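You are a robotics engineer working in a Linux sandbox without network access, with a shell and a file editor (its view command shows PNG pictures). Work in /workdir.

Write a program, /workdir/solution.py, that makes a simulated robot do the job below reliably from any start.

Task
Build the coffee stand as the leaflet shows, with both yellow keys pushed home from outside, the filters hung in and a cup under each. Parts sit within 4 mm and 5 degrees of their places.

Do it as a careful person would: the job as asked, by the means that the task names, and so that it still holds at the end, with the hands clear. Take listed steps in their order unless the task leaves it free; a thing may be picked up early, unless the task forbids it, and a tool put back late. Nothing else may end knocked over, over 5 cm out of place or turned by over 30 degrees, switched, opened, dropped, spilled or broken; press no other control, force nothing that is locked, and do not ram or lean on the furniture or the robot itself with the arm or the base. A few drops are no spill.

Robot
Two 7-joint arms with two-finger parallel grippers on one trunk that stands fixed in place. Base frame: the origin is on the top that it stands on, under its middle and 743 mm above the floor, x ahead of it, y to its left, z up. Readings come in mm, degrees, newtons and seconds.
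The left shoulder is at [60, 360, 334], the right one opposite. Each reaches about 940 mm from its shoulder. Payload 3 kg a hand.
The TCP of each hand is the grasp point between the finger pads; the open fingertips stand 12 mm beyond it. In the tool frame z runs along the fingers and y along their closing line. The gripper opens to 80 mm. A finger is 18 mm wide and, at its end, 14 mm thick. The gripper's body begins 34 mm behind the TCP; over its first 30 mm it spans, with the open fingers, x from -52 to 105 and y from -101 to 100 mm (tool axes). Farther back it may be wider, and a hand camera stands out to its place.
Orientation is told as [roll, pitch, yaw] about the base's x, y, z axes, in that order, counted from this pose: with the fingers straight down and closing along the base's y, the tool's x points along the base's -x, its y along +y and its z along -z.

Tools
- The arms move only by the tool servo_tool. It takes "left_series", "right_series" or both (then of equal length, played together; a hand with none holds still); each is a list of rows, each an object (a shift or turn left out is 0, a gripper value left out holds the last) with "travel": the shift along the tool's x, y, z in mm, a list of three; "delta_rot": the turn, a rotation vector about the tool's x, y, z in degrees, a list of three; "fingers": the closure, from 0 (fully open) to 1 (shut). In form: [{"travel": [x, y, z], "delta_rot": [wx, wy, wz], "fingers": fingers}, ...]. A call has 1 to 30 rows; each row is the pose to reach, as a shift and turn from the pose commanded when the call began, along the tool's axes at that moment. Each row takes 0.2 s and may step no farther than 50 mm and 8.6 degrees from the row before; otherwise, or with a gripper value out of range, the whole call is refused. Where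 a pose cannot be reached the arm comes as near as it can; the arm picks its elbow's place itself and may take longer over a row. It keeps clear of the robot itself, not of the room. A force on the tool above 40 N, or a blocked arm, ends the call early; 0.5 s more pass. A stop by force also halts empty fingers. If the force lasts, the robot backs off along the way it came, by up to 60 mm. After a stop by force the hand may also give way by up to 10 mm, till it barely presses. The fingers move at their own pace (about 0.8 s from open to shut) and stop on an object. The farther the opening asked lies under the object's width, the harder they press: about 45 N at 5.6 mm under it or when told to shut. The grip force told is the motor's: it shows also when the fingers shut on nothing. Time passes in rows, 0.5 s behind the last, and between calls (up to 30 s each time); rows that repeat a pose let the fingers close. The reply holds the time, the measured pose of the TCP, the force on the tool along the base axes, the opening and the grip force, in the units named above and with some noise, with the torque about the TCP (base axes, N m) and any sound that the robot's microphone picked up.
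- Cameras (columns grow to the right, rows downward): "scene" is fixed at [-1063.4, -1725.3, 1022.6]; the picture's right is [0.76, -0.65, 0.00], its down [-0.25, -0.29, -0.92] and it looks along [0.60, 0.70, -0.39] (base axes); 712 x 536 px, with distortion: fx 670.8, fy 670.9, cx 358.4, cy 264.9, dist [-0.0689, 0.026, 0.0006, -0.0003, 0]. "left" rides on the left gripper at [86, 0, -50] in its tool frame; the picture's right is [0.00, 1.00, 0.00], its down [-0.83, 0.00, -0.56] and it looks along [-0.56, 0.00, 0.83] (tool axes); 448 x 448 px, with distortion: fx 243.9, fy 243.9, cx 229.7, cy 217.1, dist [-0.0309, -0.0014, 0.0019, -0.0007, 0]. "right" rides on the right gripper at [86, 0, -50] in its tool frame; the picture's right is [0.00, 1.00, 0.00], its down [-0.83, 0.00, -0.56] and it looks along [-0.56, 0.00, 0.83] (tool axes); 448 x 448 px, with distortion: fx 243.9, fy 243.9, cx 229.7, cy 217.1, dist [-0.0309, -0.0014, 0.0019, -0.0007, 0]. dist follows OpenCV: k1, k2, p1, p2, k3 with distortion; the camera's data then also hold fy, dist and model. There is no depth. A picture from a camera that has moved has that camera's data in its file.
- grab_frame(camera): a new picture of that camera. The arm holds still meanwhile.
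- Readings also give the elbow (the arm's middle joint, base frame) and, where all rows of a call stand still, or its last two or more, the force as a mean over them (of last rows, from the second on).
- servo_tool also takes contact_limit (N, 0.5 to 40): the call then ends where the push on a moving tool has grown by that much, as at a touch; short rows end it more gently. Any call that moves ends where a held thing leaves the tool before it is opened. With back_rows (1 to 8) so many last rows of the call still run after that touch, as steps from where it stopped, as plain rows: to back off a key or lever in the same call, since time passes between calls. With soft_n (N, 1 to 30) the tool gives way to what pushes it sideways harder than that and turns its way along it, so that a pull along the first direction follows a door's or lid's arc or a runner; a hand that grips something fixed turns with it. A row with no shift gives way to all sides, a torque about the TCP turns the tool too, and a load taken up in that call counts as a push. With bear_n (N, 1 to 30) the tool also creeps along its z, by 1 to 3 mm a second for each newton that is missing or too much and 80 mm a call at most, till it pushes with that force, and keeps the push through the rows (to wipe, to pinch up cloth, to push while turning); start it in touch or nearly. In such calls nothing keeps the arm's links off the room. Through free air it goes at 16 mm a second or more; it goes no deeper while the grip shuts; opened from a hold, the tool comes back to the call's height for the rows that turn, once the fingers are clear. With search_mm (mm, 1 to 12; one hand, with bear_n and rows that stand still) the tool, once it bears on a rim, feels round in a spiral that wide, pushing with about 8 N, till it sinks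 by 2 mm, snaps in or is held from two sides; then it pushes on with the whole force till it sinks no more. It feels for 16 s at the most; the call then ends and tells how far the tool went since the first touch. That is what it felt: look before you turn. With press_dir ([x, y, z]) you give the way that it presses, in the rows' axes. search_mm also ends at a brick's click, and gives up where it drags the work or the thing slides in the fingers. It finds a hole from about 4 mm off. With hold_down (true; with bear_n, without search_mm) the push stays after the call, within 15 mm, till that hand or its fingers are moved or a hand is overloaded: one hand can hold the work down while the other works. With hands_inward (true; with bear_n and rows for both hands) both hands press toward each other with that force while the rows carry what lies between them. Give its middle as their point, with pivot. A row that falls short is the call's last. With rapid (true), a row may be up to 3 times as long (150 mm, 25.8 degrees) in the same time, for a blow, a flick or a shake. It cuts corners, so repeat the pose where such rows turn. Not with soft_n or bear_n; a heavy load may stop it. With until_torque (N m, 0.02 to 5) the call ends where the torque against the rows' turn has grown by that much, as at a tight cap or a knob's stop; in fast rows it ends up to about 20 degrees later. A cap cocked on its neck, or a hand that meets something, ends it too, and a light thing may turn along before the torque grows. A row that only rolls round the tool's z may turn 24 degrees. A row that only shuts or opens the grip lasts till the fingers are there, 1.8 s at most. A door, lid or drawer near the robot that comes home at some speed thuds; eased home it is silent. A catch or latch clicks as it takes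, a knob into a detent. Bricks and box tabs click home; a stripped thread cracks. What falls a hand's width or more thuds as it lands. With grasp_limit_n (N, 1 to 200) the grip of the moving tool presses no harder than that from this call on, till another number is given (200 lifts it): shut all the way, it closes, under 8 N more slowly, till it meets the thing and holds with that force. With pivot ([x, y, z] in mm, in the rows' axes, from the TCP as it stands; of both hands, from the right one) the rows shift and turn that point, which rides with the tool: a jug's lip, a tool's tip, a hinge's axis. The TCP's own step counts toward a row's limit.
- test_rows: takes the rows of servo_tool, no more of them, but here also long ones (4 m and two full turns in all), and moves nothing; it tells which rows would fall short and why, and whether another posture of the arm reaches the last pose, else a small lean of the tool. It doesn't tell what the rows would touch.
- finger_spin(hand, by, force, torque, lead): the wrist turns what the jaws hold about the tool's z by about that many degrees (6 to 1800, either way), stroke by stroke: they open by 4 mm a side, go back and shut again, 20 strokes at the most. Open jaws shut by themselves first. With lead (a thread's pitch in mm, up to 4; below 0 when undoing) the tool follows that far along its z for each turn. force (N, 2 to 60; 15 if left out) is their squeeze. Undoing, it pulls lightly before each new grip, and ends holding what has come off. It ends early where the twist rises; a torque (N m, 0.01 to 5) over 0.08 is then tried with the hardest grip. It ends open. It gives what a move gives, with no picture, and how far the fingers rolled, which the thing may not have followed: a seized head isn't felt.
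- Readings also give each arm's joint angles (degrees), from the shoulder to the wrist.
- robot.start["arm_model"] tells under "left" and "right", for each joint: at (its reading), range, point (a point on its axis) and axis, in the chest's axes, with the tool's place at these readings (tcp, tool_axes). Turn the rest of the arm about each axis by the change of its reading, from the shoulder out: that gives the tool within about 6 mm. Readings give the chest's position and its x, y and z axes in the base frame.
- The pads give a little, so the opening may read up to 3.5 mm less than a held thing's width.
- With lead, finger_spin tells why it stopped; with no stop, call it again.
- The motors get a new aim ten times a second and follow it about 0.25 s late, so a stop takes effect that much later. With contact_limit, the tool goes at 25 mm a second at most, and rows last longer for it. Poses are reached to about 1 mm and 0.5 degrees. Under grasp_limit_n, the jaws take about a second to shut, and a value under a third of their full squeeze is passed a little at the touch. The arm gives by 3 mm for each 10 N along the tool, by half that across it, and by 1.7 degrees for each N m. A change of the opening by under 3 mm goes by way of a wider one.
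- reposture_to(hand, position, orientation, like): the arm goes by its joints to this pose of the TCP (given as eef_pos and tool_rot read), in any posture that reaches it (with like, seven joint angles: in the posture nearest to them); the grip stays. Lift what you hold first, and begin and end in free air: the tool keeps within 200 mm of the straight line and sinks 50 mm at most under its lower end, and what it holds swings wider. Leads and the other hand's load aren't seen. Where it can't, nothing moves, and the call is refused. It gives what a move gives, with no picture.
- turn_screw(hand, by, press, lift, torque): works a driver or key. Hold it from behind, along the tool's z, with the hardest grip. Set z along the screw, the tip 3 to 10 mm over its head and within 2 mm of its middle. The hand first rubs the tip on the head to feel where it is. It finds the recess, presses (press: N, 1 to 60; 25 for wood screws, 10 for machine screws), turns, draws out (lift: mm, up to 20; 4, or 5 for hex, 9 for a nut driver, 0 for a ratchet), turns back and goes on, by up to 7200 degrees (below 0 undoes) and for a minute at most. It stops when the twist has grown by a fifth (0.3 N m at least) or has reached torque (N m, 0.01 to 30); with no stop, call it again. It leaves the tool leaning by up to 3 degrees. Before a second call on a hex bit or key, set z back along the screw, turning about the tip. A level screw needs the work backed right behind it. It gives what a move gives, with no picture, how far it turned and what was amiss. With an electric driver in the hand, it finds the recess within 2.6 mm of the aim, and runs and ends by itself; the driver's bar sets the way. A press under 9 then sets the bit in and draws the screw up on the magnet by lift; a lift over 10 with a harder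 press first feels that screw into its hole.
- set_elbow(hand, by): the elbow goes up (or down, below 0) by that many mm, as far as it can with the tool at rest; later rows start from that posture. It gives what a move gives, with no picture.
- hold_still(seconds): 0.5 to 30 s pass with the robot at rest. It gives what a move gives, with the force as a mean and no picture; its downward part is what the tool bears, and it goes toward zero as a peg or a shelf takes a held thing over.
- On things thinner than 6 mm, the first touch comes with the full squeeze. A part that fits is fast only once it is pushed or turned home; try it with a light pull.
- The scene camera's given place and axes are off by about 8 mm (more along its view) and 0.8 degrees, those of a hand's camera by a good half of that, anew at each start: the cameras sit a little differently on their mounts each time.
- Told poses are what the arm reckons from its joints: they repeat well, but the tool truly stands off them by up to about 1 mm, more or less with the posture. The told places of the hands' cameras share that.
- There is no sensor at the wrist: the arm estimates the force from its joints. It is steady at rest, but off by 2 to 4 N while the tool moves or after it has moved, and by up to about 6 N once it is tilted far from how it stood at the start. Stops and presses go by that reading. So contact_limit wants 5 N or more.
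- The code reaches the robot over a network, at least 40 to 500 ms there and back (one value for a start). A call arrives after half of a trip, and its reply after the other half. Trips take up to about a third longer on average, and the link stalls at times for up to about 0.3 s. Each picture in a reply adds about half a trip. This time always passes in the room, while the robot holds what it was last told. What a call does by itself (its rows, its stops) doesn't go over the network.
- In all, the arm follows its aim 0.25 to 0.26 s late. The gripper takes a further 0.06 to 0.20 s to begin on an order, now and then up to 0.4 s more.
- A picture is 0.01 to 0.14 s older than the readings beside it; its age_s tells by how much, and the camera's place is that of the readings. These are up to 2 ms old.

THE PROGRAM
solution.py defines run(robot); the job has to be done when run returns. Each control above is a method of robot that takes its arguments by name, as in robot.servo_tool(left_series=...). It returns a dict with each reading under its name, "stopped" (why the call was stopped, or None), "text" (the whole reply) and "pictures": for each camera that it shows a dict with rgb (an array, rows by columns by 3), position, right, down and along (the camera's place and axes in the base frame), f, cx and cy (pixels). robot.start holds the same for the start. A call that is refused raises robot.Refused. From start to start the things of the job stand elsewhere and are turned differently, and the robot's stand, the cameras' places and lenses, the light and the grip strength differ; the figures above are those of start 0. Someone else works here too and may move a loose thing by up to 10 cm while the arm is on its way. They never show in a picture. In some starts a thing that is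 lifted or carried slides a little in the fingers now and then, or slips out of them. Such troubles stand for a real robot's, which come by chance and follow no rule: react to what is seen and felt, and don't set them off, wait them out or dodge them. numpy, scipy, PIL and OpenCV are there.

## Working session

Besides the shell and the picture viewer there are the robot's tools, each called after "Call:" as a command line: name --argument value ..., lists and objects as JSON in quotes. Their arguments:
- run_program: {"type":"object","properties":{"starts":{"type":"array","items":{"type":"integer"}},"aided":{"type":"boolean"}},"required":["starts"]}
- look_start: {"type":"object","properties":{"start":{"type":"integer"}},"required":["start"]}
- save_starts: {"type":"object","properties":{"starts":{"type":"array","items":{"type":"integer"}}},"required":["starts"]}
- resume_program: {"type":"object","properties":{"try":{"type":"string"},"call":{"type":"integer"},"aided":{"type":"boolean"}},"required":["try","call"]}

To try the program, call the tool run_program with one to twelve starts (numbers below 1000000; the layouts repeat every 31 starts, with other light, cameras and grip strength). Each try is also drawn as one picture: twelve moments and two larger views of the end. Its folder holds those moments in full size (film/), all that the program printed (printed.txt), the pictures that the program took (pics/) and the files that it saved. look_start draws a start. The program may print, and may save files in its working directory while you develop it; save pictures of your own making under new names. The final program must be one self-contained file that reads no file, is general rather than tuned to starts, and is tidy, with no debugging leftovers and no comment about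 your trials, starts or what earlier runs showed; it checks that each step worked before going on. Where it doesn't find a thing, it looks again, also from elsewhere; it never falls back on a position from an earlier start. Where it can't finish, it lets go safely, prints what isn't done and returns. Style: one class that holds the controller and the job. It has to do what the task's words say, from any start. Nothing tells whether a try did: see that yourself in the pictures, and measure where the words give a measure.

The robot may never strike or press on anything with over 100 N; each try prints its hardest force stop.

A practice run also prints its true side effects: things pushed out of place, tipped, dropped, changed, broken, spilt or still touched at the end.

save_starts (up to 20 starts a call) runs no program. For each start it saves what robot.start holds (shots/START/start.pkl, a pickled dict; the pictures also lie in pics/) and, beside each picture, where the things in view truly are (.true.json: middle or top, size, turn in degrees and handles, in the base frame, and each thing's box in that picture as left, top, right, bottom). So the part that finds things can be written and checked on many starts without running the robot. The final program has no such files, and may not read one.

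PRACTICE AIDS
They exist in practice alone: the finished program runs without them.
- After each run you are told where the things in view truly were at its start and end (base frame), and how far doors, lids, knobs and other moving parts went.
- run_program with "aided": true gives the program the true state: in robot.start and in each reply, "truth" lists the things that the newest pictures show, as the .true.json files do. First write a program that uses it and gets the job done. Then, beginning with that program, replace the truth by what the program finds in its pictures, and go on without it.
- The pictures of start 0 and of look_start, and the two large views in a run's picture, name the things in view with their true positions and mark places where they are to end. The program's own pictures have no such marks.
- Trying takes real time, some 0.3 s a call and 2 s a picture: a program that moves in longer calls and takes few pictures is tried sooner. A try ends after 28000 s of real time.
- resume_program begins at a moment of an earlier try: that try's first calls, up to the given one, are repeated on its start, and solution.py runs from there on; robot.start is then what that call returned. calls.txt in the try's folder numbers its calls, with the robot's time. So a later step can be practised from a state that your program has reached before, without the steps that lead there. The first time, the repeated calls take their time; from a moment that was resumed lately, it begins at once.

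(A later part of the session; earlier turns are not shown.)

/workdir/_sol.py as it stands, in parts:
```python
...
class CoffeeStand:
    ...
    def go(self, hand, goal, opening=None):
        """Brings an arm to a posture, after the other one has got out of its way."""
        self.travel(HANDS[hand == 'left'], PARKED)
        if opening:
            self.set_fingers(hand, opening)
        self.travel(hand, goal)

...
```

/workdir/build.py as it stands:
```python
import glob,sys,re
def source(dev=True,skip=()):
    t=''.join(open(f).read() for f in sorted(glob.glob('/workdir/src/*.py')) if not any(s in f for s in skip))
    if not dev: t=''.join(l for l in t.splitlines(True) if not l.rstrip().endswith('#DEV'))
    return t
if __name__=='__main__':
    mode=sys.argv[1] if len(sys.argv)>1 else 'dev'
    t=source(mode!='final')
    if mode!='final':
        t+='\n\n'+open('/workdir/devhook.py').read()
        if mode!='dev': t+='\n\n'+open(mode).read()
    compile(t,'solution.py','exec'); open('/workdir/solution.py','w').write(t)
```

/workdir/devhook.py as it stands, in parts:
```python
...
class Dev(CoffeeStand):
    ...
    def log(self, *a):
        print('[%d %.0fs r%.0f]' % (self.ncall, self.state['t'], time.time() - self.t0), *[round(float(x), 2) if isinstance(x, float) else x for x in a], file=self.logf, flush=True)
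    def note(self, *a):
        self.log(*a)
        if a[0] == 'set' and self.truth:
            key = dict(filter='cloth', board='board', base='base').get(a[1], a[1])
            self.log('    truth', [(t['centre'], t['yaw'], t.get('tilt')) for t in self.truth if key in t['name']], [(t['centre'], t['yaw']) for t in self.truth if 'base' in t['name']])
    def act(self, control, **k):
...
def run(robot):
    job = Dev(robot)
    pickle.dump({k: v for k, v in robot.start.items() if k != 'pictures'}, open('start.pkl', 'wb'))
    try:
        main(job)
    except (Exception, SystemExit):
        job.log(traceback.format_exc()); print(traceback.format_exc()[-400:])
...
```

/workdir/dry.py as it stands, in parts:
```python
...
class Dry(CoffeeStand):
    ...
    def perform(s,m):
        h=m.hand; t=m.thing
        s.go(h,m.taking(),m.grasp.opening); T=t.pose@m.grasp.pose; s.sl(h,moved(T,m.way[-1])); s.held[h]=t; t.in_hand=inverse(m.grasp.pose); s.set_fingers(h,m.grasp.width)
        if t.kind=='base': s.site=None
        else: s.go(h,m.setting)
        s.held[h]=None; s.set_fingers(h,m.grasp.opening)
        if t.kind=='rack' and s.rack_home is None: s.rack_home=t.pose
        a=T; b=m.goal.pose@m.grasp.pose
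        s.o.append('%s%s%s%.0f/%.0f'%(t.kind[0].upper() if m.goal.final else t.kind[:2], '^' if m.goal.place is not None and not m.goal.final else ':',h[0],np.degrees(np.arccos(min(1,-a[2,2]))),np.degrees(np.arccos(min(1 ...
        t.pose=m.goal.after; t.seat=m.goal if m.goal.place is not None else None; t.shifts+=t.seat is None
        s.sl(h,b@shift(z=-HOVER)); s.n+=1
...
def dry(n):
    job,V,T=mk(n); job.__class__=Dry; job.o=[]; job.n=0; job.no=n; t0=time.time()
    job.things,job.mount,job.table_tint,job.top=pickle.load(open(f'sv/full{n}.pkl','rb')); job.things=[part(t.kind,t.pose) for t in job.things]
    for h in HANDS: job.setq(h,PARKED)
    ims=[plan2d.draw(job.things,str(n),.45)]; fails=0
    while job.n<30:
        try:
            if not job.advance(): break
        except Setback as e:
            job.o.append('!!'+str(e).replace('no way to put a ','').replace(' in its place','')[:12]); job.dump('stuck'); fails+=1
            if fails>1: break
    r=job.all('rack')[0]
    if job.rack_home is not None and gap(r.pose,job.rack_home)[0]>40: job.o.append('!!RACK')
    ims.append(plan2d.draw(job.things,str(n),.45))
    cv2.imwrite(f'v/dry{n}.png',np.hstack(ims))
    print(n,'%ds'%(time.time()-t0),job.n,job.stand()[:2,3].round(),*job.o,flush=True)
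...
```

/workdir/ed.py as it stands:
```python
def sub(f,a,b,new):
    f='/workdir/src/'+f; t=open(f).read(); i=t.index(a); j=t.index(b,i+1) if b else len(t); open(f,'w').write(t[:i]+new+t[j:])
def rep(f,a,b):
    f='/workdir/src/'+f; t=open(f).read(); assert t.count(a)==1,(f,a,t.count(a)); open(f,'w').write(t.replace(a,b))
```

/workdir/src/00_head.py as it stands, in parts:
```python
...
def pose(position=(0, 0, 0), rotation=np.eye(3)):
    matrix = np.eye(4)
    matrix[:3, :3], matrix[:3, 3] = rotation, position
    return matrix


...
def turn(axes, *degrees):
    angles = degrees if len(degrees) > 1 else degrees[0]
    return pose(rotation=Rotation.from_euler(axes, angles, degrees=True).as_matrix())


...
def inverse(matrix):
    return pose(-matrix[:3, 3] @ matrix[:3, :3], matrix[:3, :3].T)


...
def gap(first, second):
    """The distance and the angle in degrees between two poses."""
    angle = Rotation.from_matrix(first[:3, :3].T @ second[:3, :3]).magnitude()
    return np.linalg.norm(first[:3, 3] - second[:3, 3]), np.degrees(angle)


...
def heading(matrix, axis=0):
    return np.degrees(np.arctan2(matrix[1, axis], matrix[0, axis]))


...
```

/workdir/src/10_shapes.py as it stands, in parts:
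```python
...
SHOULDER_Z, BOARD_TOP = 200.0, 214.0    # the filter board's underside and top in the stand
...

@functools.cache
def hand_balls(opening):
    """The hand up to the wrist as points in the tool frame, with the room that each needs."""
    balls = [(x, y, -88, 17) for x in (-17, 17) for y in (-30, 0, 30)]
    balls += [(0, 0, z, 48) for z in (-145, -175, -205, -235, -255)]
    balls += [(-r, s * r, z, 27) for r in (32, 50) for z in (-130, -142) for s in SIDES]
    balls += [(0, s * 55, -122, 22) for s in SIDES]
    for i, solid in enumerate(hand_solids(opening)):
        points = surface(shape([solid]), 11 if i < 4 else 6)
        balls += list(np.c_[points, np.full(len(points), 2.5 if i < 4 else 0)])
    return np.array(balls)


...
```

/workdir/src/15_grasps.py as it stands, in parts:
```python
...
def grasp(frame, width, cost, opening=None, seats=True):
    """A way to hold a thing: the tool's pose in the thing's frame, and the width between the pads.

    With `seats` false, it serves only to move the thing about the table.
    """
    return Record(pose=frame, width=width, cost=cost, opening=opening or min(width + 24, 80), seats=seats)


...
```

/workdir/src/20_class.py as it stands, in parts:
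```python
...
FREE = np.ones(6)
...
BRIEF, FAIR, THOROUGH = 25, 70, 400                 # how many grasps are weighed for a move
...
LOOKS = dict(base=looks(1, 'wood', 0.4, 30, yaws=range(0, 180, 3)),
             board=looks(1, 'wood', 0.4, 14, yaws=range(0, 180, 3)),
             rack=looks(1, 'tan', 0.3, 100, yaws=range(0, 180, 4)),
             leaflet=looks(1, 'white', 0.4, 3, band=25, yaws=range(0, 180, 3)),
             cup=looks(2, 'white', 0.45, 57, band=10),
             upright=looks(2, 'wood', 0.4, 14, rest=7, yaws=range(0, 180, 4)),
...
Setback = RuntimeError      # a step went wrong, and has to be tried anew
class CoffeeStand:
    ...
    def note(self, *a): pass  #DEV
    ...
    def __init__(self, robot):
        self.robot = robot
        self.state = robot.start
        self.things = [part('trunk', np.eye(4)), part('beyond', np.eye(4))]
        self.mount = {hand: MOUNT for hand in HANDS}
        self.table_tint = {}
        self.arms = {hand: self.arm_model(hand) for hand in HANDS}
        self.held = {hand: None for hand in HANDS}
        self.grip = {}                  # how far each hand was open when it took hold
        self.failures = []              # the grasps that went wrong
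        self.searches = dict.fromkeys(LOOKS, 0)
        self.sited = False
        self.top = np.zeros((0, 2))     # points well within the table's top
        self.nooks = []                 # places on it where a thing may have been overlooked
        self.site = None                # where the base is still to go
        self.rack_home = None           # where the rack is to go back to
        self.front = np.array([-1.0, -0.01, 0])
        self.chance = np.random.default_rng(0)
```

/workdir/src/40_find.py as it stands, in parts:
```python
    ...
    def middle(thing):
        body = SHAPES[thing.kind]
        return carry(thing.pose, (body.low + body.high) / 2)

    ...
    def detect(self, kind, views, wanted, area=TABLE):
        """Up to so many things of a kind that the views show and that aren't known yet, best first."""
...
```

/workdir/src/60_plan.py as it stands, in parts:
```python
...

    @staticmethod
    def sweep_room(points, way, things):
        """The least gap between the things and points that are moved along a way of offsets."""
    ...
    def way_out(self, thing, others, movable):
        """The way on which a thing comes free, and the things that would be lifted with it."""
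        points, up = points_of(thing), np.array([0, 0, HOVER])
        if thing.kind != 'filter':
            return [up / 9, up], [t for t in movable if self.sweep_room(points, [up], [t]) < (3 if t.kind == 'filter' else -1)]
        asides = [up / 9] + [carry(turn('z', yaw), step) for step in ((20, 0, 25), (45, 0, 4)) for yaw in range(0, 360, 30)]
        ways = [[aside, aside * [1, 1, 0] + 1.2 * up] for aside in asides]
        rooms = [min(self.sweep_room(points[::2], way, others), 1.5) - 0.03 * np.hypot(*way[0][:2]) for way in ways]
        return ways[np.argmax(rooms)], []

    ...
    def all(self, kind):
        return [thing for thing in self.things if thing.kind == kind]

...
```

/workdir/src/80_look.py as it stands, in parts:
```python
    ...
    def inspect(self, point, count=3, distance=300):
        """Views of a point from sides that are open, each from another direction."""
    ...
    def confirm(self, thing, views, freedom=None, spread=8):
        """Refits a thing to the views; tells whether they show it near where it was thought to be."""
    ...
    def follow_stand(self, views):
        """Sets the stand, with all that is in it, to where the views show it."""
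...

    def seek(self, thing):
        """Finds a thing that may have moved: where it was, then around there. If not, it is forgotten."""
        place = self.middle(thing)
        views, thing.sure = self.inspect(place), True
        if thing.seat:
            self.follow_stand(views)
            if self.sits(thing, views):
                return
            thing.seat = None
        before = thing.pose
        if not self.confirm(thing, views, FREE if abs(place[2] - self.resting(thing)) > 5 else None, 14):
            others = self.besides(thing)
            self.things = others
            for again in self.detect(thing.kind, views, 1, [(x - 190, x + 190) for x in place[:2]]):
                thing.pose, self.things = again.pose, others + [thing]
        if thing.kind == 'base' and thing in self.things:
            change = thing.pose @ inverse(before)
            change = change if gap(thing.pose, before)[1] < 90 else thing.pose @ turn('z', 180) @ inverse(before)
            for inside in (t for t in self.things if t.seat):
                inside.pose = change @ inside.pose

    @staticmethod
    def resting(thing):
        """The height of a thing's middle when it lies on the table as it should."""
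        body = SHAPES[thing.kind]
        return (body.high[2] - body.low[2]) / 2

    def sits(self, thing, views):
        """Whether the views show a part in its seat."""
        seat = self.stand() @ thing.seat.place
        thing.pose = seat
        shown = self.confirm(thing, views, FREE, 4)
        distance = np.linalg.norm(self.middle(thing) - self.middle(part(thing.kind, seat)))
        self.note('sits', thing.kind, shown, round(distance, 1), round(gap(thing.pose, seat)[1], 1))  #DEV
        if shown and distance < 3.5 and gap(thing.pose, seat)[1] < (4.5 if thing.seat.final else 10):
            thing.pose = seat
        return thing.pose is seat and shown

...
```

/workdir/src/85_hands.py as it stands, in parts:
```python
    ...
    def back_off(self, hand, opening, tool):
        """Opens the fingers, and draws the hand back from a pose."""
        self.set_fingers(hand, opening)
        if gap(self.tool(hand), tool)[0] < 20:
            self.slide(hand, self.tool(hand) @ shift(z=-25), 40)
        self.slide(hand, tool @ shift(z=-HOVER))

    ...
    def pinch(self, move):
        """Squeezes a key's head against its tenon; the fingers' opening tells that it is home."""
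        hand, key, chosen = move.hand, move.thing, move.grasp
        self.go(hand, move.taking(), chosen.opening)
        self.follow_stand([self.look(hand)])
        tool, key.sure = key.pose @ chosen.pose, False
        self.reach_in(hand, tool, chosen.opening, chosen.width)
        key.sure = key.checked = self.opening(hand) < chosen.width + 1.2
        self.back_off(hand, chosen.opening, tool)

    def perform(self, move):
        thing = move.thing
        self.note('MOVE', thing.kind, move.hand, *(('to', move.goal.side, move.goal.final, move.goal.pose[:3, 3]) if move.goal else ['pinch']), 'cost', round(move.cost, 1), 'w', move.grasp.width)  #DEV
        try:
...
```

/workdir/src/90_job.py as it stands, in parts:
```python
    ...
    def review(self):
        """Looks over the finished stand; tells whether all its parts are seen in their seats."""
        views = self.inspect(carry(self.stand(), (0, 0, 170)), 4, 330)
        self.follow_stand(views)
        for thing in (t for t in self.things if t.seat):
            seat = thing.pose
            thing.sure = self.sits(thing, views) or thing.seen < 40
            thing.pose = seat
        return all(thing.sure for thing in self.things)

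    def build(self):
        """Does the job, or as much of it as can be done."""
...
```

```bash
cd /workdir; python3 - <<'E'
from ed import *
rep('20_class.py',"        self.searches = dict.fromkeys(LOOKS, 0)\n","")
sub('80_look.py','    def seek(','    @staticmethod\n    def resting','''    def seek(self, thing):
        """Finds a thing that may have moved: where it was, then around there. If not, it is forgotten."""
        place, before = self.middle(thing), thing.pose
        views, thing.sure, thing.checked = self.inspect(place), True, False
        if thing.seat:
            self.follow_stand(views)
            if self.sits(thing, views, 12 if thing.kind == 'key' else 3.5):
                return
            thing.seat = None
        shown = self.confirm(thing, views, FREE if abs(place[2] - self.resting(thing)) > 5 else None, 14)
        if not shown or thing.match < LOOKS[thing.kind].least + 0.25:
            self.things.remove(thing)
            for again in self.detect(thing.kind, views, 1, [(x - 190, x + 190) for x in place[:2]]):
                if again.match > thing.match or not shown:
                    thing.pose, shown = again.pose, True
            self.things += [thing] * shown
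        self.note('seek', thing.kind, shown, self.middle(thing), thing.pose[2, :3])  #DEV
        if thing.kind == 'base':
            thing.pose = thing.pose @ turn('z', 180 * (gap(thing.pose, before)[1] > 90))
            self.sited &= gap(thing.pose, before)[0] < 25
            for inside in (t for t in self.things if t.seat):
                inside.pose = thing.pose @ inverse(before) @ inside.pose

''')
rep('80_look.py',"def sits(self, thing, views):","def sits(self, thing, views, slack=3.5):")
rep('80_look.py',"if shown and distance < 3.5 and gap(thing.pose, seat)[1] < (4.5 if thing.seat.final else 10):","if shown and distance < slack and gap(thing.pose, seat)[1] < slack + (1 if thing.seat.final else 7):")
rep('85_hands.py',"""        self.back_off(hand, chosen.opening, tool)

    def perform""","""        self.back_off(hand, chosen.opening, tool)
        if not key.checked:
            raise Setback('the key does not go home')

    def perform""")
rep('60_plan.py',"""        if thing.kind != 'filter':
            return [up / 9""","""        if thing.kind == 'key' and thing.pose[2, 3] > SHOULDER_Z:
            return [-36 * thing.pose[:3, 0], -36 * thing.pose[:3, 0] + up / 2], []
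        if thing.kind != 'filter':
            return [up / 9""")
rep('90_job.py',"""            thing.sure = self.sits(thing, views) or thing.seen < 40
""","""            thing.sure = self.sits(thing, views) or thing.seen < 40 or thing.kind not in ('key', 'filter')
""")
rep('10_shapes.py','''@functools.cache
def hand_balls(opening):''','''def hand_balls(opening):
    return hand_cover(int(round(opening)))


@functools.cache
def hand_cover(opening):''')
E
python3 - <<'E'
t=open('/workdir/dry.py').read()
t=t.replace("        s.go(h,m.taking(),m.grasp.opening); T=","        if m.goal is None:\n            s.go(h,m.taking(),m.grasp.opening); t.checked=True; s.o.append('p'+h[0]); return\n        s.go(h,m.taking(),m.grasp.opening); T=")
t=t.replace("    r=job.all('rack')[0]","    if not all(k.checked for k in job.all('key')): job.o.append('!!pinch')\n    r=job.all('rack')[0]")
open('/workdir/dry.py','w').write(t)
t=open('/workdir/devhook.py').read()
t=t.replace("        if a[0] == 'set' and self.truth:","        if a[0] in ('set', 'seek', 'sits') and self.truth:")
t=t.replace("[(t['centre'], t['yaw']) for t in self.truth if 'base' in t['name']])","[(t['centre'], t['yaw']) for t in self.truth if 'base' in t['name']], 'mine', [(self.middle(t).round(1).tolist(), round(heading(t.pose))) for t in self.all(a[1])])")
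open('/workdir/devhook.py','w').write(t)
E
cat v/dry_all.txt | cut -c1-230 | tail -13; pgrep -f dry.py; python3 build.py dev
```

```text
4950
4958
4959
4969
```

```bash
cd /workdir; ps aux | grep dry.py | head; cat v/o1.txt v/o2.txt | sort -n | tail -14 | cut -c1-230
```

```text
agent     4950  0.0  0.1   5392  4220 ?        S    15:24   0:00 bash pr.sh dry.py 0 1 2 3 4 5 6 7 8 9 10 11 12 13 14 15 16 17 18 19 20 21 22 23 24 25 26 27 28 29 30
agent     4958  0.0  0.0   5392  2200 ?        S    15:24   0:00 bash pr.sh dry.py 0 1 2 3 4 5 6 7 8 9 10 11 12 13 14 15 16 17 18 19 20 21 22 23 24 25 26 27 28 29 30
agent     5080  0.0  0.0   4320  2620 ?        S    15:33   0:00 grep dry.py
12 38s 19 [349. -95.] cu:l0/0 cu:r0/0 ke:r0/0 ke:l0/0 ba:l0/0 fi:l39/20 up:r34/34 U:r34/56 U:l34/56 C:r0/0 C:l0/0 B:l0/0 K:l0/0 K:r0/0 fi^r21/64 F:l32/32 fi:r53/53 fi^r21/64 F:l0/0
13 30s 15 [311. -95.] cu:l0/0 ke:r0/0 fi:l41/33 ba:l0/0 U:r34/56 !!upright ra:l50/50 U:r34/56 C:l30/30 C:l30/30 B:r12/12 K:r0/0 K:l0/0 F:l41/66 fi^r33/59 F:l7/7 !!RACK
14 16s 12 [ 312. -189.] bo:r12/12 cu:r0/0 fi:r17/18 ba:l0/0 U:r34/56 ra:r0/0 U:r34/56 C:l15/15 C:r30/30 ra:r0/0 B:r24/24 K:l0/0 !!key !!key !!RACK
15 35s 17 [333. -32.] bo:l0/0 ke:l0/0 ba:l0/0 fi:r40/33 ra:r50/50 U:r34/56 U:r34/56 C:r15/15 C:r15/15 B:l0/0 K:r15/15 K:l0/0 fi^r30/72 F:l7/7 fi^r17/58 F:r0/0 R:r50/50
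16 45s 19 [317.  -5.] bo:l12/12 fi:r40/42 ba:l0/0 up:r24/24 U:l34/56 U:r34/56 C:l0/0 C:r15/15 B:l0/0 K:r15/15 ke:r0/0 K:l0/0 fi^r17/58 F:l32/32 ra:l30/30 fi:r80/29 fi^r21/64 F:l14/14 R:l30/30
17 24s 15 [322.  -9.] cu:r0/0 ke:l47/47 ba:l0/0 U:r34/56 U:l34/56 C:r0/0 C:r30/30 B:r24/24 K:l0/0 ke:l40/40 K:r15/15 F:l21/21 fi:r53/53 fi^r30/72 F:r7/7
18 49s 20 [326. -19.] cu:l0/0 cu:l0/0 ke:r0/0 ba:l0/0 fi:r40/33 fi:r22/31 ra:l0/0 U:r34/56 U:r34/56 C:l0/0 C:l30/30 B:r24/24 K:r0/0 fi:r20/20 ke:r40/40 K:r30/30 F:r30/72 fi^r17/58 F:r14/14 R:l0/0
19 44s 20 [345. -64.] cu:r0/0 ke:l15/15 ke:l15/15 ba:l0/0 fi:r33/29 ra:r50/50 U:r34/56 up:l12/12 up:l24/24 U:l34/56 C:r0/0 C:r15/15 B:r24/24 K:l0/0 K:l0/0 fi^r20/71 F:l32/32 fi^r22/65 F:l7/7 R:r50/50
20 28s 13 [339. -39.] bo:l0/0 cu:r0/0 ke:l0/0 ba:l0/0 fi:l21/21 fi:r37/23 ra:r42/42 U:r34/56 U:r34/56 C:r0/0 C:l30/30 B:l0/0 K:l0/0 !!key !!key !!RACK
21 49s 18 [322. -13.] bo:l0/0 ke:r20/20 ba:l0/0 up:r24/24 up:r34/34 U:r12/78 U:r34/56 C:l0/0 C:r0/0 B:l0/0 K:r0/0 K:r30/30 fi^r22/55 F:r45/45 ra:r50/50 fi^r22/64 F:r7/7 R:r50/50
22 28s 17 [321. -20.] bo:l0/0 cu:r0/0 ke:r0/0 ba:l0/0 fi:r22/28 up:r34/34 U:l34/56 U:r34/56 C:r0/0 C:l0/0 B:l0/0 K:r0/0 K:r30/30 F:r30/72 ra:r30/30 F:r42/35 R:r50/50
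23 54s 18 [324. -22.] ke:l15/15 ba:l0/0 fi:r32/26 fi:r46/24 ra:l42/42 U:l34/56 U:r34/56 C:l0/0 C:l30/30 B:l24/24 K:l0/0 K:r15/15 fi^r20/71 F:l32/32 ra:r50/50 fi^r30/72 F:l7/7 R:l15/15
24 41s 18 [346. -73.] cu:l0/0 ke:l15/15 ke:r0/0 ba:l0/0 ra:r42/42 U:l34/56 U:l34/56 C:l0/0 C:r15/15 B:r0/0 K:r0/0 K:l0/0 fi^r22/72 F:l32/32 ra:r15/15 fi^r30/72 F:l7/7 R:r42/42
25 24s 14 [331. -36.] cu:l0/0 ke:l0/0 ba:l0/0 U:l12/78 U:r34/56 C:l0/0 C:r15/15 B:l24/24 K:l0/0 K:r30/30 F:r21/64 fi:r55/56 fi^r17/58 F:r32/32
```

Call:
run_program --starts '[1,7,12,17]' --aided true

```text
start 1: the program ran to its end; ended at 645 s after 404 calls; force stops 0; side effects: none; picture: runs/015_start1/film.png
truly, at the start (base frame, mm): coffee stand base middle [219.0, -206.0, 15.0], turned -85.0 degrees; filter board middle [343.0, 45.0, 7.0], turned 1.0 degrees; painted upright middle [344.0, 199.0, 7.0], turned -2.0 degrees; tenon key middle [494.0, -105.0, 11.0], turned -172.0 degrees; enamel cup middle [404.0, -76.0, 29.0], turned -68.0 degrees; cloth filter middle [46.0, -688.0, 17.0], turned 147.0 degrees; painted upright middle [384.0, -429.0, 7.0], turned 10.0 degrees; tenon key middle [364.0, -208.0, 11.0], turned 0.0 degrees; enamel cup middle [395.0, -267.0, 29.0], turned 170.0 degrees; cloth filter middle [291.0, -680.0, 17.0], turned -6.0 degrees; leaflet middle [639.0, -200.0, 133.0], turned -90.0 degrees; filter drying rack middle [189.0, -563.0, 50.0], turned -92.0 degrees
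truly, at the end (base frame, mm): coffee stand base middle [339.0, -51.0, 15.0], turned -90.0 degrees; filter board middle [338.0, -51.0, 207.0], turned -90.0 degrees; painted upright middle [339.0, 74.0, 124.0], turned 90.0 degrees; tenon key middle [552.0, 51.0, 11.0], turned -176.0 degrees; enamel cup middle [329.0, 0.0, 56.0], turned -178.0 degrees; cloth filter middle [46.0, -688.0, 17.0], turned 147.0 degrees; painted upright middle [339.0, -175.0, 124.0], turned -90.0 degrees; tenon key middle [338.0, 75.0, 225.0], turned 90.0 degrees; enamel cup middle [327.0, -99.0, 56.0], turned 154.0 degrees; cloth filter middle [291.0, -680.0, 17.0], turned -6.0 degrees; filter drying rack middle [189.0, -563.0, 50.0], turned -92.0 degrees
the hand met something on its way in
the hand met something on its way in
the hand met something on its way in
the hand met something on its way in
the hand met something on its way in
the hand met something on its way in

start 7: the program ran to its end; ended at 715 s after 455 calls; force stops 0; side effects: none; picture: runs/015_start7/film.png
truly, at the start (base frame, mm): coffee stand base middle [228.0, -206.0, 15.0], turned -83.0 degrees; filter board middle [321.0, 57.0, 7.0], turned -3.0 degrees; painted upright middle [232.0, 205.0, 7.0], turned -16.0 degrees; tenon key middle [491.0, -179.0, 11.0], turned 14.0 degrees; enamel cup middle [400.0, -146.0, 29.0], turned -86.0 degrees; cloth filter middle [377.0, -398.0, 28.0], turned -51.0 degrees; painted upright middle [324.0, -415.0, 7.0], turned -56.0 degrees; tenon key middle [481.0, -393.0, 11.0], turned -127.0 degrees; enamel cup middle [395.0, -245.0, 29.0], turned 165.0 degrees; cloth filter middle [278.0, -660.0, 17.0], turned 165.0 degrees; filter drying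 rack middle [231.0, -551.0, 50.0], turned -100.0 degrees; leaflet middle [645.0, -226.0, 133.0], turned -90.0 degrees
truly, at the end (base frame, mm): coffee stand base middle [337.0, -26.0, 15.0], turned -90.0 degrees; filter board middle [511.0, 250.0, 7.0], turned -35.0 degrees; painted upright middle [338.0, 99.0, 124.0], turned 90.0 degrees; tenon key middle [547.0, 57.0, 11.0], turned 58.0 degrees; enamel cup middle [326.0, 25.0, 56.0], turned -178.0 degrees; cloth filter middle [496.0, -723.0, 17.0], turned -97.0 degrees; painted upright middle [337.0, -151.0, 124.0], turned -90.0 degrees; tenon key middle [481.0, -393.0, 11.0], turned -127.0 degrees; enamel cup middle [325.0, -77.0, 56.0], turned 151.0 degrees; cloth filter middle [278.0, -660.0, 17.0], turned 165.0 degrees; filter drying rack middle [231.0, -551.0, 50.0], turned -100.0 degrees
the fingers did not find what they were to hold
the hand met something on its way in
the cup slipped out of the fingers
a cup is nowhere to be seen
 File "solution.py", line 1116, in arm_room
    return np.min([self.room(balls[:, 6:], things), gaps(np.concatenate([balls, outer], 1), other[None]) - 25,
                   ~~~~~~~~~^^^^^^^^^^^^^^^^^^^^^^
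  File "solution.py", line 1096, in room
    return gaps.reshape(len(balls), -1).min(1)
           ~~~~~~~~~~~~^^^^^^^^^^^^^^^^
ValueError: cannot reshape array of size 0 into shape (0,newaxis)

start 12: the program ran to its end; ended at 1017 s after 575 calls; force stops 0; side effects: none; picture: runs/015_start12/film.png
truly, at the start (base frame, mm): coffee stand base middle [264.0, -95.0, 15.0], turned -86.0 degrees; filter board middle [364.0, 143.0, 7.0], turned 1.0 degrees; painted upright middle [356.0, 297.0, 7.0], turned 9.0 degrees; tenon key middle [455.0, 19.0, 11.0], turned 166.0 degrees; enamel cup middle [450.0, -62.0, 29.0], turned -138.0 degrees; cloth filter middle [180.0, -544.0, 17.0], turned 152.0 degrees; painted upright middle [322.0, -309.0, 7.0], turned 52.0 degrees; tenon key middle [502.0, -155.0, 11.0], turned -161.0 degrees; enamel cup middle [411.0, -172.0, 29.0], turned 69.0 degrees; cloth filter middle [277.0, -360.0, 27.0], turned 0.0 degrees; leaflet middle [644.0, -89.0, 133.0], turned -89.0 degrees; filter drying rack middle [347.0, -482.0, 50.0], turned -102.0 degrees
truly, at the end (base frame, mm): coffee stand base middle [348.0, -96.0, 15.0], turned -88.0 degrees; filter board middle [349.0, -96.0, 207.0], turned 92.0 degrees; painted upright middle [354.0, -221.0, 124.0], turned 92.0 degrees; tenon key middle [354.0, -225.0, 225.0], turned -89.0 degrees; enamel cup middle [335.0, -45.0, 56.0], turned -176.0 degrees; cloth filter middle [180.0, -544.0, 17.0], turned 152.0 degrees; painted upright middle [343.0, 29.0, 124.0], turned 92.0 degrees; tenon key middle [256.0, 356.0, 8.0], turned -23.0 degrees; enamel cup middle [340.0, -148.0, 56.0], turned 179.0 degrees; cloth filter middle [124.0, -92.0, 17.0], turned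 -113.0 degrees
the hand met something on its way in
the key slipped out of the fingers
a thing could not be set down where it should be
the key slipped out of the fingers
no way to put a key in its place
no way to put a key in its place

start 17: the program ran to its end; ended at 1170 s after 530 calls; force stops 1, the hardest at 40 N; side effects: none; picture: runs/015_start17/film.png
truly, at the start (base frame, mm): coffee stand base middle [238.0, -44.0, 15.0], turned -95.0 degrees; filter board middle [360.0, 209.0, 7.0], turned 0.0 degrees; painted upright middle [303.0, 323.0, 7.0], turned 5.0 degrees; tenon key middle [421.0, 106.0, 11.0], turned 57.0 degrees; enamel cup middle [446.0, 6.0, 29.0], turned 3.0 degrees; cloth filter middle [186.0, -521.0, 17.0], turned -156.0 degrees; painted upright middle [359.0, -255.0, 7.0], turned 4.0 degrees; tenon key middle [492.0, -75.0, 11.0], turned -43.0 degrees; enamel cup middle [379.0, -79.0, 29.0], turned -89.0 degrees; cloth filter middle [337.0, -405.0, 65.0], turned -79.0 degrees; leaflet middle [639.0, 9.0, 133.0], turned -88.0 degrees
truly, at the end (base frame, mm): coffee stand base middle [323.0, -19.0, 15.0], turned -90.0 degrees; filter board middle [360.0, 209.0, 7.0], turned 0.0 degrees; painted upright middle [322.0, 106.0, 124.0], turned 90.0 degrees; tenon key middle [421.0, 106.0, 11.0], turned 57.0 degrees; enamel cup middle [551.0, 444.0, 29.0], turned 62.0 degrees; cloth filter middle [186.0, -521.0, 17.0], turned -156.0 degrees; painted upright middle [323.0, -144.0, 124.0], turned -90.0 degrees; tenon key middle [479.0, -549.0, 11.0], turned 59.0 degrees; enamel cup middle [621.0, -299.0, 21.0], turned -9.0 degrees; cloth filter middle [337.0, -405.0, 65.0], turned -79.0 degrees
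the base slipped out of the fingers
the cup slipped out of the fingers
a cup is nowhere to be seen
a cup is nowhere to be seen
no free way for the right arm
a cup is nowhere to be seen
```

```bash
cd /workdir
cat > lg.sh <<'E'
# bash lg.sh RUN [from to] : digest of a log; with from/to all lines of those calls
f=runs/$1/log.txt
if [ -n "$2" ]; then awk -v a=$2 -v b=$3 '{n=substr($1,2)+0} n>=a&&n<=b' $f | sed 's/ r[0-9]*\]/]/; s/stopped in row.*TOUCH.*/TOUCH/' | cut -c1-${4:-170}
else grep -E "MOVE|SETBACK|seek|!!|replan|look around|Error|stock" $f | sed 's/ r[0-9]*\]/]/' | cut -c1-130; fi
E
for s in 1 7; do echo == $s; bash lg.sh 015_start$s; done
```

```text
== 1
[33 40s] stock [('base', array([ 220., -206.,   15.]), 0.89), ('board', array([344.,  44.,   7.]), 0.95), ('rack', array([ 189., -
[33 40s] MOVE board left to None False [535.3 264.9   0. ] cost 4.9 w 38
[53 81s] MOVE cup right to None False [ 551.3 -554.9    0. ] cost 4.3 w 55.5
[73 116s] MOVE key right to None False [ 486.7 -738.9    0. ] cost 6.6 w 54
[91 141s] MOVE key right to None False [548.2  49.4   0. ] cost 6.0 w 16
[112 172s] MOVE base left to None False [339.6 -50.5   0. ] cost 0.2 w 43
[129 208s] MOVE upright left to 1 True [338.9  74.5  10. ] cost 2.3 w 50
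[138 223s] SETBACK the hand met something on its way in
[145 231s] seek upright True [303.8 266.4   7. ] [0. 0. 1.]
[145 231s] MOVE upright right to 1 True [338.9  74.5  10. ] cost 2.0 w 50
[173 277s] MOVE upright right to -1 True [ 340.1 -175.1   10. ] cost 2.2 w 50
[199 314s] MOVE cup right to 1 True [339.3  -0.2  27. ] cost 0.4 w 55.5
[225 351s] MOVE cup left to None False [ 384.5 -376.4    0. ] cost 5.8 w 55.5
[235 374s] replan
[235 374s] MOVE cup right to -1 True [ 340.4 -104.3   27. ] cost 1.8 w 55.5
[261 416s] MOVE board left to -1 True [339.4 -51.9 200. ] cost 0.3 w 38
[287 454s] MOVE key right to 1 True [340.   81.2 214. ] cost 0.2 w 16
[313 492s] MOVE key left to -1 True [ 341.2 -182.6  214. ] cost 1.1 w 16
[324 513s] SETBACK the hand met something on its way in
[334 529s] seek key True [552.7  50.7  11. ] [-0. -0.  1.]
[334 529s] MOVE key left to -1 True [ 341.2 -182.6  214. ] cost 2.4 w 16
[342 544s] SETBACK the hand met something on its way in
[355 567s] seek key True [552.8  50.5  11. ] [ 0. -0.  1.]
[355 567s] MOVE key left to -1 True [ 341.2 -182.6  214. ] cost 3.1 w 16
[362 577s] SETBACK the hand met something on its way in
[372 592s] seek key True [552.7  50.6  11. ] [ 0. -0.  1.]
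[372 592s] MOVE key left to -1 True [ 341.2 -182.6  214. ] cost 4.5 w 16
[380 606s] SETBACK the hand met something on its way in
[393 627s] seek key True [552.4  50.2  11. ] [ 0. -0.  1.]
[393 627s] MOVE key left to -1 True [ 341.2 -182.6  214. ] cost 5.3 w 16
[400 637s] SETBACK the hand met something on its way in
== 7
[33 40s] stock [('base', array([ 229., -206.,   15.]), 0.89), ('board', array([321.,  56.,   7.]), 0.94), ('rack', array([ 231., -
[33 40s] MOVE board right to None False [510.8 250.6   0. ] cost 4.6 w 38
[52 77s] MOVE cup right to None False [ 495.6 -576.9    0. ] cost 4.5 w 55.5
[62 94s] SETBACK the fingers did not find what they were to hold
[72 110s] seek cup True [395.7 -85.5  28.9] [-0.  0.  1.]
[72 110s] MOVE cup right to None False [ 503.7 -566.1    0. ] cost 4.9 w 55.5
[92 144s] MOVE key right to None False [549.7  62.6   0. ] cost 5.2 w 16
[111 173s] MOVE base left to None False [336.6 -26.4  -0. ] cost 0.2 w 43
[129 213s] MOVE filter right to None False [ 531.4 -701.7   37.5] cost 5.4 w 13.5
[145 242s] !! in-hand search 0.36 [6.2 2.7]
[152 250s] MOVE upright right to -1 True [ 338.9 -151.    10. ] cost 2.4 w 50
[178 306s] MOVE upright left to 1 True [338.7  98.1  10. ] cost 3.7 w 50
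[207 350s] MOVE cup right to 1 True [337.8  26.6  27. ] cost 0.7 w 55.5
[233 388s] MOVE cup right to -1 True [337.9 -79.   27. ] cost 1.6 w 55.5
[241 403s] replan
[241 403s] MOVE cup right to -1 True [337.9 -79.   27. ] cost 2.0 w 55.5
[273 446s] seek cup True [320.6 -80.1  59.2] [0. 0. 1.]
[273 446s] MOVE cup right to -1 True [337.3 -77.6  27. ] cost 1.1 w 55.5
[283 466s] SETBACK the hand met something on its way in
[295 485s] seek cup True [322.9 -74.9  57.7] [-0. -0.  1.]
[295 485s] MOVE cup left to None False [146.2 -81.    0. ] cost 6.6 w 55.5
[307 509s] SETBACK the cup slipped out of the fingers
[320 528s] seek cup False [322.8 -74.4  29. ] [-0. -0.  1.]
[357 582s] stock [('base', array([337., -26.,  15.]), 0.72), ('board', array([511., 250.,   7.]), 0.73), ('rack', array([ 231., -5
[357 582s] look around cup [ 690. -930.   20.]
[364 594s] look around cup [ -50. -930.   20.]
[371 603s] look around cup [-150. -810.   20.]
[379 613s] look around cup [-150. -490.   20.]
[386 620s] look around cup [-150. -670.   20.]
[393 628s] SETBACK a cup is nowhere to be seen
[428 673s] stock [('base', array([337., -26.,  15.]), 0.72), ('board', array([511., 250.,   7.]), 0.73), ('rack', array([ 231., -5
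[428 673s] look around cup [ 690. -930.   20.]
[435 685s] look around cup [  10. -930.   20.]
[442 696s] look around cup [-150. -930.   20.]
[448 705s] look around cup [-150. -630.   20.]
[455 714s] look around cup [ 790. -330.   20.]
    self.take_stock()
  File "solution.py", line 1726, in take_stock
ValueError: cannot reshape array of size 0 into shape (0,newaxis)
```

```bash
cd /workdir; bash lg.sh 015_start1 129 138; echo; bash lg.sh 015_start1 225 261 200; echo;  bash lg.sh 015_start1 313 324
```

```text
[129 208s]   look l
[129 208s] confirm base 0.73 0.73 222 [0.7 0. ]
[129 208s] CHECKPOINT 129
[129 208s] MOVE upright left to 1 True [338.9  74.5  10. ] cost 2.3 w 50
[130 211s]   servo l  [339.  -50.8 129.5] F [ 0.  -3.  -0.5] op 73.6 
[131 213s]   repos l dq=1 [376.2  39.1 113.3] F [ 0.2 -4.2 -0.7] op 73.6 
[132 215s]   repos l dq=1 [389.7 124.4 103. ] F [ 0.6 -1.9  0.1] op 73.6 
[133 216s]   repos l dq=3 [382.4 197.5  98.7] F [-0.2 -2.7 -0.9] op 73.6 
[134 216s]   look l
[134 216s] confirm upright 0.91 0.91 245 [0.5 0.1]
[135 218s]   servo l  [360.8 199.2  52.6] F [ 0.8 -3.6  0.1] op 73.6 
[136 220s]   servo l contac=7 [350.6 198.9  28.7] F [ 1.2 -4.9  1.3] op 73.6 TOUCH
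[137 222s]   servo l  [360.9 199.1  51.7] F [-0.4 -4.3 -1.3] op 73.6 
[138 223s]   servo l  [381.8 198.4  99. ] F [-1.5 -2.5 -1.9] op 73.6 
[138 223s] SETBACK the hand met something on its way in
[138 223s] CHECKPOINT 138

[225 351s]   look r
[225 351s] stand [('ba', 0.5, 153), ('up', 0.59, 53), ('up', 0.85, 246)] [-0.1 -0. ] 0.2
[225 351s] confirm cup 0.78 0.78 261 [1.8 1.3]
[225 351s] sits cup True 1.8 1.3
[225 351s]     truth [([329.0, 0.0, 56.0], -178.0, 0), ([413.0, -259.0, 29.0], 142.0, 0)] [([339.0, -51.0, 15.0], -90.0)] mine [([396.2, -267.1, 28.9], 172), ([329.7, -0.1, 57.7], -179)]
[225 351s] set cup True [0.1 0.2]
[225 351s]     truth [([329.0, 0.0, 56.0], -178.0, 0), ([413.0, -259.0, 29.0], 142.0, 0)] [([339.0, -51.0, 15.0], -90.0)] mine [([396.2, -267.1, 28.9], 172), ([330.0, -0.3, 55.9], 180)]
[225 351s] CHECKPOINT 225
[225 351s] MOVE cup left to None False [ 384.5 -376.4    0. ] cost 5.8 w 55.5
[226 356s]   repos r dq=1 [341.6  -1.9 229.9] F [ 1.2 -0.2  0. ] op 79.6 
[227 359s]   repos r dq=0 [ 508.7 -372.   345.3] F [1.5 0.7 1.5] op 79.6 
[228 361s]   repos r dq=2 [ 292.  -691.5  459.3] F [1.1 0.3 0.6] op 79.6 
[229 362s]   servo l  [291.8 691.8 458.9] F [ 1.1 -0.6 -0.8] op 79.6 
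[230 364s]   repos l dq=2 [323.6 535.1 519.7] F [ 0.1 -0.8 -0.4] op 79.6 
[231 366s]   repos l dq=1 [542.9 378.5 565.9] F [ 0.  -1.3 -1.4] op 79.6 
[232 369s]   repos l dq=2 [616.   48.6 496.6] F [-1.1 -2.5  0.7] op 79.6 
[233 371s]   repos l dq=4 [ 403.8 -263.4  339.5] F [-0.3 -2.5 -0.3] op 79.6 
[234 374s]   repos l dq=2 [ 419.4 -289.4  129.7] F [-0.5 -2.3  0.3] op 79.6 
[235 374s]   look l
[235 374s] confirm cup 0.18 0.83 234 [15.4  3.2]
[235 374s] replan
[235 374s] CHECKPOINT 235
[235 374s] MOVE cup right to -1 True [ 340.4 -104.3   27. ] cost 1.8 w 55.5
[236 378s]   repos l dq=20 [ 364.2 -199.4  509.2] F [ 0.6 -3.   1. ] op 79.6 
[237 381s]   repos l dq=0 [587.5 131.2 589.8] F [-0.9 -2.4 -1.6] op 79.6 
[238 383s]   repos l dq=7 [536.2 491.2 648. ] F [ 0.7 -2.   0.8] op 79.6 
[239 385s]   repos l dq=2 [291.6 691.7 679.2] F [ 1.2  0.4 -0.1] op 79.6 
[240 388s]   repos l dq=2 [291.7 692.2 459.2] F [ 2.2 -2.6  0.1] op 79.6 
[241 390s]   repos r dq=2 [ 478.9 -511.8  293.8] F [ 0.3 -0.3  1.2] op 79.6 
[242 392s]   repos r dq=1 [ 464.2 -251.   120.4] F [-1.2 -2.4  2.4] op 79.6 
[243 392s]   look r
[243 392s] confirm cup 0.47 0.64 259 [1.7 1.2]
[244 394s]   servo r  [ 441.2 -260.1   76.7] F [-0.6 -1.   2.7] op 79.6 
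[245 397s]   servo r contac=7 [ 422.1 -266.1   41.4] F [ 0.3 -1.2  4.1] op 79.6 
[246 399s]   servo r  [ 421.9 -266.4   41.6] F [ 0.5 -2.2  2.6] op 54.4 
[247 400s]   servo r contac=25 [ 422.  -266.2   51.6] F [-0.4 -0.4  0.4] op 54.4 
[248 402s]   servo r  [ 420.9 -266.3  131.6] F [-0.9 -0.8 -0.2] op 54.4 
[249 404s]   repos r dq=0 [ 420.9 -266.4  351.8] F [-1.7 -0.9  1.2] op 54.4 
[250 405s]   repos r dq=0 [ 340.1 -103.8  359.3] F [-0.7 -1.5  1.1] op 54.4 
[251 407s]   repos r dq=2 [ 340.9 -103.9  139.1] F [-1.3 -1.1 -0.5] op 54.4 
[252 407s]   look r
[252 407s] confirm cup 0.59 0.67 239 [2.4 2.8]
[252 407s] stand [('ba', 0.64, 93), ('up', 0.77, 196), ('up', 0.48, 19)] [-0.4  0.8] 0.2
[253 408s]   servo r  [ 339.8 -103.6  137.7] F [-0.1 -1.9  2.3] op 54.4 
[254 410s]   servo r  [ 339.3 -104.2   83.8] F [-1.7  0.6  2.6] op 54.4 
[255 410s]   look r
[255 410s] confirm cup 0.68 0.68 237 [0.1 0.2]
[255 410s] stand [('ba', 0.66, 99), ('up', 0.79, 169), ('up', 0.0, 0)] [-0.5 -0.2] 0.0
[256 411s]   servo r  [ 339.6 -103.5   83.3] F [-0.4 -0.8  1.8] op 54.4 
[257 412s]   servo r contac=6 [ 339.5 -103.2   69.5] F [ 0.  -0.7  3.8] op 54.4 TOUCH
[257 412s] down short 1.36
[258 414s]   servo r  [ 339.5 -103.2   69.4] F [-0.2 -0.8  3.7] op 79.6 
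[259 415s]   servo r  [351.3 -97.3  90.6] F [-0.6 -2.1  2.4] op 79.6 
[260 416s]   servo r  [381.8 -80.  145.3] F [-1.   0.1  0.8] op 79.6 
[261 416s]   look r
[261 416s] stand [('ba', 0.48, 126), ('up', 0.73, 140), ('up', 0.42, 13)] [-0.2 -0.3] 0.1
[261 416s] confirm cup 0.48 0.82 248 [2.2 4. ]
[261 416s] sits cup True 2.5 4.0
[261 416s]     truth [([329.0, 0.0, 56.0], -178.0, 0), ([327.0, -99.0, 56.0], 154.0, 0)] [([339.0, -51.0, 15.0], -90.0)] mine [([327.4, -105.8, 55.7], -176), ([328.9, 0.1, 55.9], -180)]
[261 416s] set cup True [0.4 0.1]
[261 416s]     truth [([329.0, 0.0, 56.0], -178.0, 0), ([327.0, -99.0, 56.0], 154.0, 0)] [([339.0, -51.0, 15.0], -90.0)] mine [([329.0, -103.9, 55.9], -180), ([328.9, 0.1, 55.9], -180)]
[261 416s] CHECKPOINT 261
[261 416s] MOVE board left to -1 True [339.4 -51.9 200. ] cost 0.3 w 38

[313 492s]   look r
[313 492s] stand [('ba', 0.17, 3), ('bo', 0.75, 147), ('up', 0.0, 0), ('up', 0.78, 68)] [-0.5  0.1] 0.0
[313 492s] set key True [0.4 0. ]
[313 492s]     truth [([552.0, 51.0, 11.0], -176.0, 0), ([340.0, 75.0, 225.0], 90.0, 0)] [([339.0, -51.0, 15.0], -90.0)] mine [([339.6, 74.4, 225.0], -90), ([554.5, 49.9,
[313 492s] CHECKPOINT 313
[313 492s] MOVE key left to -1 True [ 341.2 -182.6  214. ] cost 1.1 w 16
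[314 496s]   repos r dq=1 [ 535.8 -346.1  395.5] F [0.1 0.7 1.9] op 33.6 
[315 498s]   repos r dq=2 [ 293.4 -691.6  459.3] F [-1.5  1.3  2. ] op 33.6 
[316 500s]   servo l  [291.6 691.9 459. ] F [ 0.5 -1.6  0.1] op 34.0 
[317 503s]   repos l dq=0 [491.7 571.2 379.3] F [ 1.  -0.8  1. ] op 34.0 
[318 505s]   repos l dq=7 [594.8 330.2 280.6] F [-0.6 -1.9  0.1] op 34.0 
[319 507s]   repos l dq=1 [534.7  49.2 173.6] F [ 1.2 -1.   0. ] op 34.0 
[320 509s]   repos l dq=1 [535.6  49.2 103.9] F [ 0.9 -2.  -0.2] op 34.0 
[321 509s]   look l
[321 509s] confirm key 0.82 0.82 120 [1.8 0.5]
[322 510s]   servo l  [534.4  48.7  54.5] F [ 0.5 -1.3  0.7] op 34.0 
[322 510s]      TEXT the left forearm leant on something, up to 6 N
[323 512s]   servo l contac=7 [539.4  45.6  55.8] F [ 0.8 -2.2  0.8] op 34.0 stopped in row 3 (left hand): the arm was blocked (forearm on something outside); the command
[323 512s]      TEXT the left forearm leant on something, up to 45 N | hardest press of base, trunk or arm so far: 44 N | stops so far: 1
[324 513s]   servo l  [533.9  50.7 102.3] F [ 1.2 -2.5 -0.4] op 34.0 
[324 513s]      TEXT the left forearm leant on something, up to 9 N | hardest press of base, trunk or arm so far: 44 N | stops so far: 1
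[324 513s] SETBACK the hand met something on its way in
[324 513s] CHECKPOINT 324
```

```bash
cd /workdir; for s in 12 17; do echo == $s; bash lg.sh 015_start$s; done
```

```text
== 12
[33 45s] stock [('base', array([265., -96.,  15.]), 0.94), ('board', array([364., 142.,   7.]), 0.94), ('rack', array([ 347., -482
[33 45s] MOVE cup right to None False [ 611.  -434.4    0. ] cost 4.7 w 55.5
[39 64s] SETBACK the hand met something on its way in
[50 80s] seek cup True [ 458.8 -217.6   28.9] [-0. -0.  1.]
[50 80s] MOVE cup right to None False [ 617.  -431.7    0. ] cost 8.9 w 55.5
[72 124s] MOVE key right to None False [ 625.2 -618.1    0. ] cost 6.2 w 16
[86 148s] !! in-hand search 0.63 [5.7 2.1]
[93 158s] MOVE key left to None False [641.7 259.2   0. ] cost 4.1 w 16
[116 197s] MOVE base left to None False [348.6 -95.6   0. ] cost 0.2 w 43
[130 225s] MOVE filter left to None False [103.8 -54.3  37.5] cost 11.8 w 55
[155 266s] MOVE upright left to None False [386.2 515.7   7. ] cost 8.8 w 50
[177 305s] MOVE upright left to 1 True [343.3  29.1  10. ] cost 1.4 w 50
[199 338s] MOVE upright left to -1 True [ 354.4 -218.7   10. ] cost 2.3 w 50
[224 395s] SETBACK holding the upright does not go home
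[235 424s] SETBACK holding the upright does not go home
[246 452s] SETBACK holding the upright does not go home
[257 470s] MOVE upright right to -1 True [ 354.1 -218.7   10. ] cost 3.7 w 50
[286 517s] MOVE cup right to 1 True [346.3 -41.1  27. ] cost 0.7 w 55.5
[307 553s] SETBACK holding the stand is not where it was
[328 585s] seek base True [348.5 -96.2  15. ] [ 0. -0.  1.]
[328 585s] MOVE cup right to 1 True [346.4 -44.2  27. ] cost 1.0 w 55.5
[351 622s] MOVE cup right to -1 True [ 351.4 -148.8   27. ] cost 4.1 w 55.5
[373 654s] MOVE board left to -1 True [348.4 -96.7 200. ] cost 0.7 w 38
[400 697s] MOVE key right to 1 True [343.9  36.1 214. ] cost 0.3 w 16
[412 720s] SETBACK the key slipped out of the fingers
[423 737s] seek key True [ 624.3 -629.4   11. ] [-0. -0.  1.]
[423 737s] MOVE key left to -1 True [ 354.9 -227.7  214. ] cost 0.6 w 16
[450 779s] MOVE key right to 1 True [343.7  35.2 213.9] cost 1.5 w 16
[475 822s] SETBACK holding the key does not go in
[480 842s] SETBACK a thing could not be set down where it should be
[500 877s] seek key True [342.1 153.8  11. ] [0. 0. 1.]
[500 877s] MOVE key left to 1 True [343.7  35.8 213.5] cost 3.5 w 16
[516 906s] SETBACK holding the left arm was stopped on its way: it found no way there; nothing moved
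[518 909s] SETBACK holding the left arm was stopped on its way: it found no way there; nothing moved
[521 914s] SETBACK holding the left arm was stopped on its way: it found no way there; nothing moved
[523 918s] SETBACK holding the left arm was stopped on its way: it found no way there; nothing moved
[525 922s] SETBACK holding the left arm was stopped on its way: it found no way there; nothing moved
[528 941s] SETBACK the key slipped out of the fingers
[541 967s] seek key False [549.2 307.9  20.7] [ 0.3 -0.4  0.9]
[574 1013s] stock [('base', array([349., -96.,  15.]), 0.58), ('board', array([349., -96., 206.]), 0.84), ('rack', array([ 347., -
[574 1013s] SETBACK no way to put a key in its place
[574 1013s] SETBACK no way to put a key in its place
== 17
[33 42s] stock [('base', array([238., -45.,  15.]), 0.85), ('board', array([361., 209.,   7.]), 0.93), ('rack', array([ 280., -383
[33 42s] MOVE cup right to None False [ 567.1 -365.9    0. ] cost 4.2 w 55.5
[51 81s] MOVE cup left to None False [546.4 434.2   0. ] cost 9.1 w 55.5
[71 117s] MOVE key right to None False [ 481.1 -541.4    0. ] cost 6.4 w 54
[93 153s] MOVE base left to None False [322.4  -8.8  -0. ] cost 0.3 w 43
[109 183s] SETBACK the base slipped out of the fingers
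[116 190s] seek base True [299.4 -19.4  15. ] [ 0. -0.  1.]
[116 190s] MOVE base left to None False [323.4 -19.4  -0. ] cost 0.5 w 43
[128 208s] MOVE upright right to -1 True [ 324.6 -144.8   10. ] cost 2.9 w 50
[156 260s] MOVE upright left to 1 True [322.3 105.2  10. ] cost 2.3 w 50
[184 304s] MOVE cup right to 1 True [322.7  33.7  27. ] cost 0.4 w 55.5
[197 328s] SETBACK the cup slipped out of the fingers
[204 336s] seek cup False [ 577.  -371.8   29. ] [ 0. -0.  1.]
[241 389s] stock [('base', array([323., -18.,  15.]), 0.55), ('board', array([361., 209.,   7.]), 0.93), ('rack', array([ 280., -3
[241 389s] look around cup [-150. -650.   20.]
[247 398s] look around cup [-150. -510.   20.]
[255 408s] look around cup [-150.  250.   20.]
[270 444s] look around cup [-150. -190.   20.]
[290 504s] look around cup [-150.   90.   20.]
[307 569s] SETBACK a cup is nowhere to be seen
[342 620s] stock [('base', array([323., -18.,  15.]), 0.55), ('board', array([361., 209.,   7.]), 0.93), ('rack', array([ 280., -3
[342 620s] look around cup [-150. -630.   20.]
[348 631s] look around cup [-150. -490.   20.]
[361 654s] look around cup [-150.  250.   20.]
[382 700s] look around cup [-150. -190.   20.]
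[401 788s] look around cup [-150.   90.   20.]
[411 832s] SETBACK a cup is nowhere to be seen
[411 832s] SETBACK no free way for the right arm
[450 922s] stock [('base', array([323., -18.,  15.]), 0.55), ('board', array([361., 209.,   7.]), 0.93), ('rack', array([ 280., -3
[450 922s] look around cup [-150. -630.   20.]
[456 932s] look around cup [-150. -490.   20.]
[469 961s] look around cup [-150.  250.   20.]
[489 1015s] look around cup [-150. -170.   20.]
[509 1078s] look around cup [-150.   90.   20.]
[525 1157s] SETBACK a cup is nowhere to be seen
```

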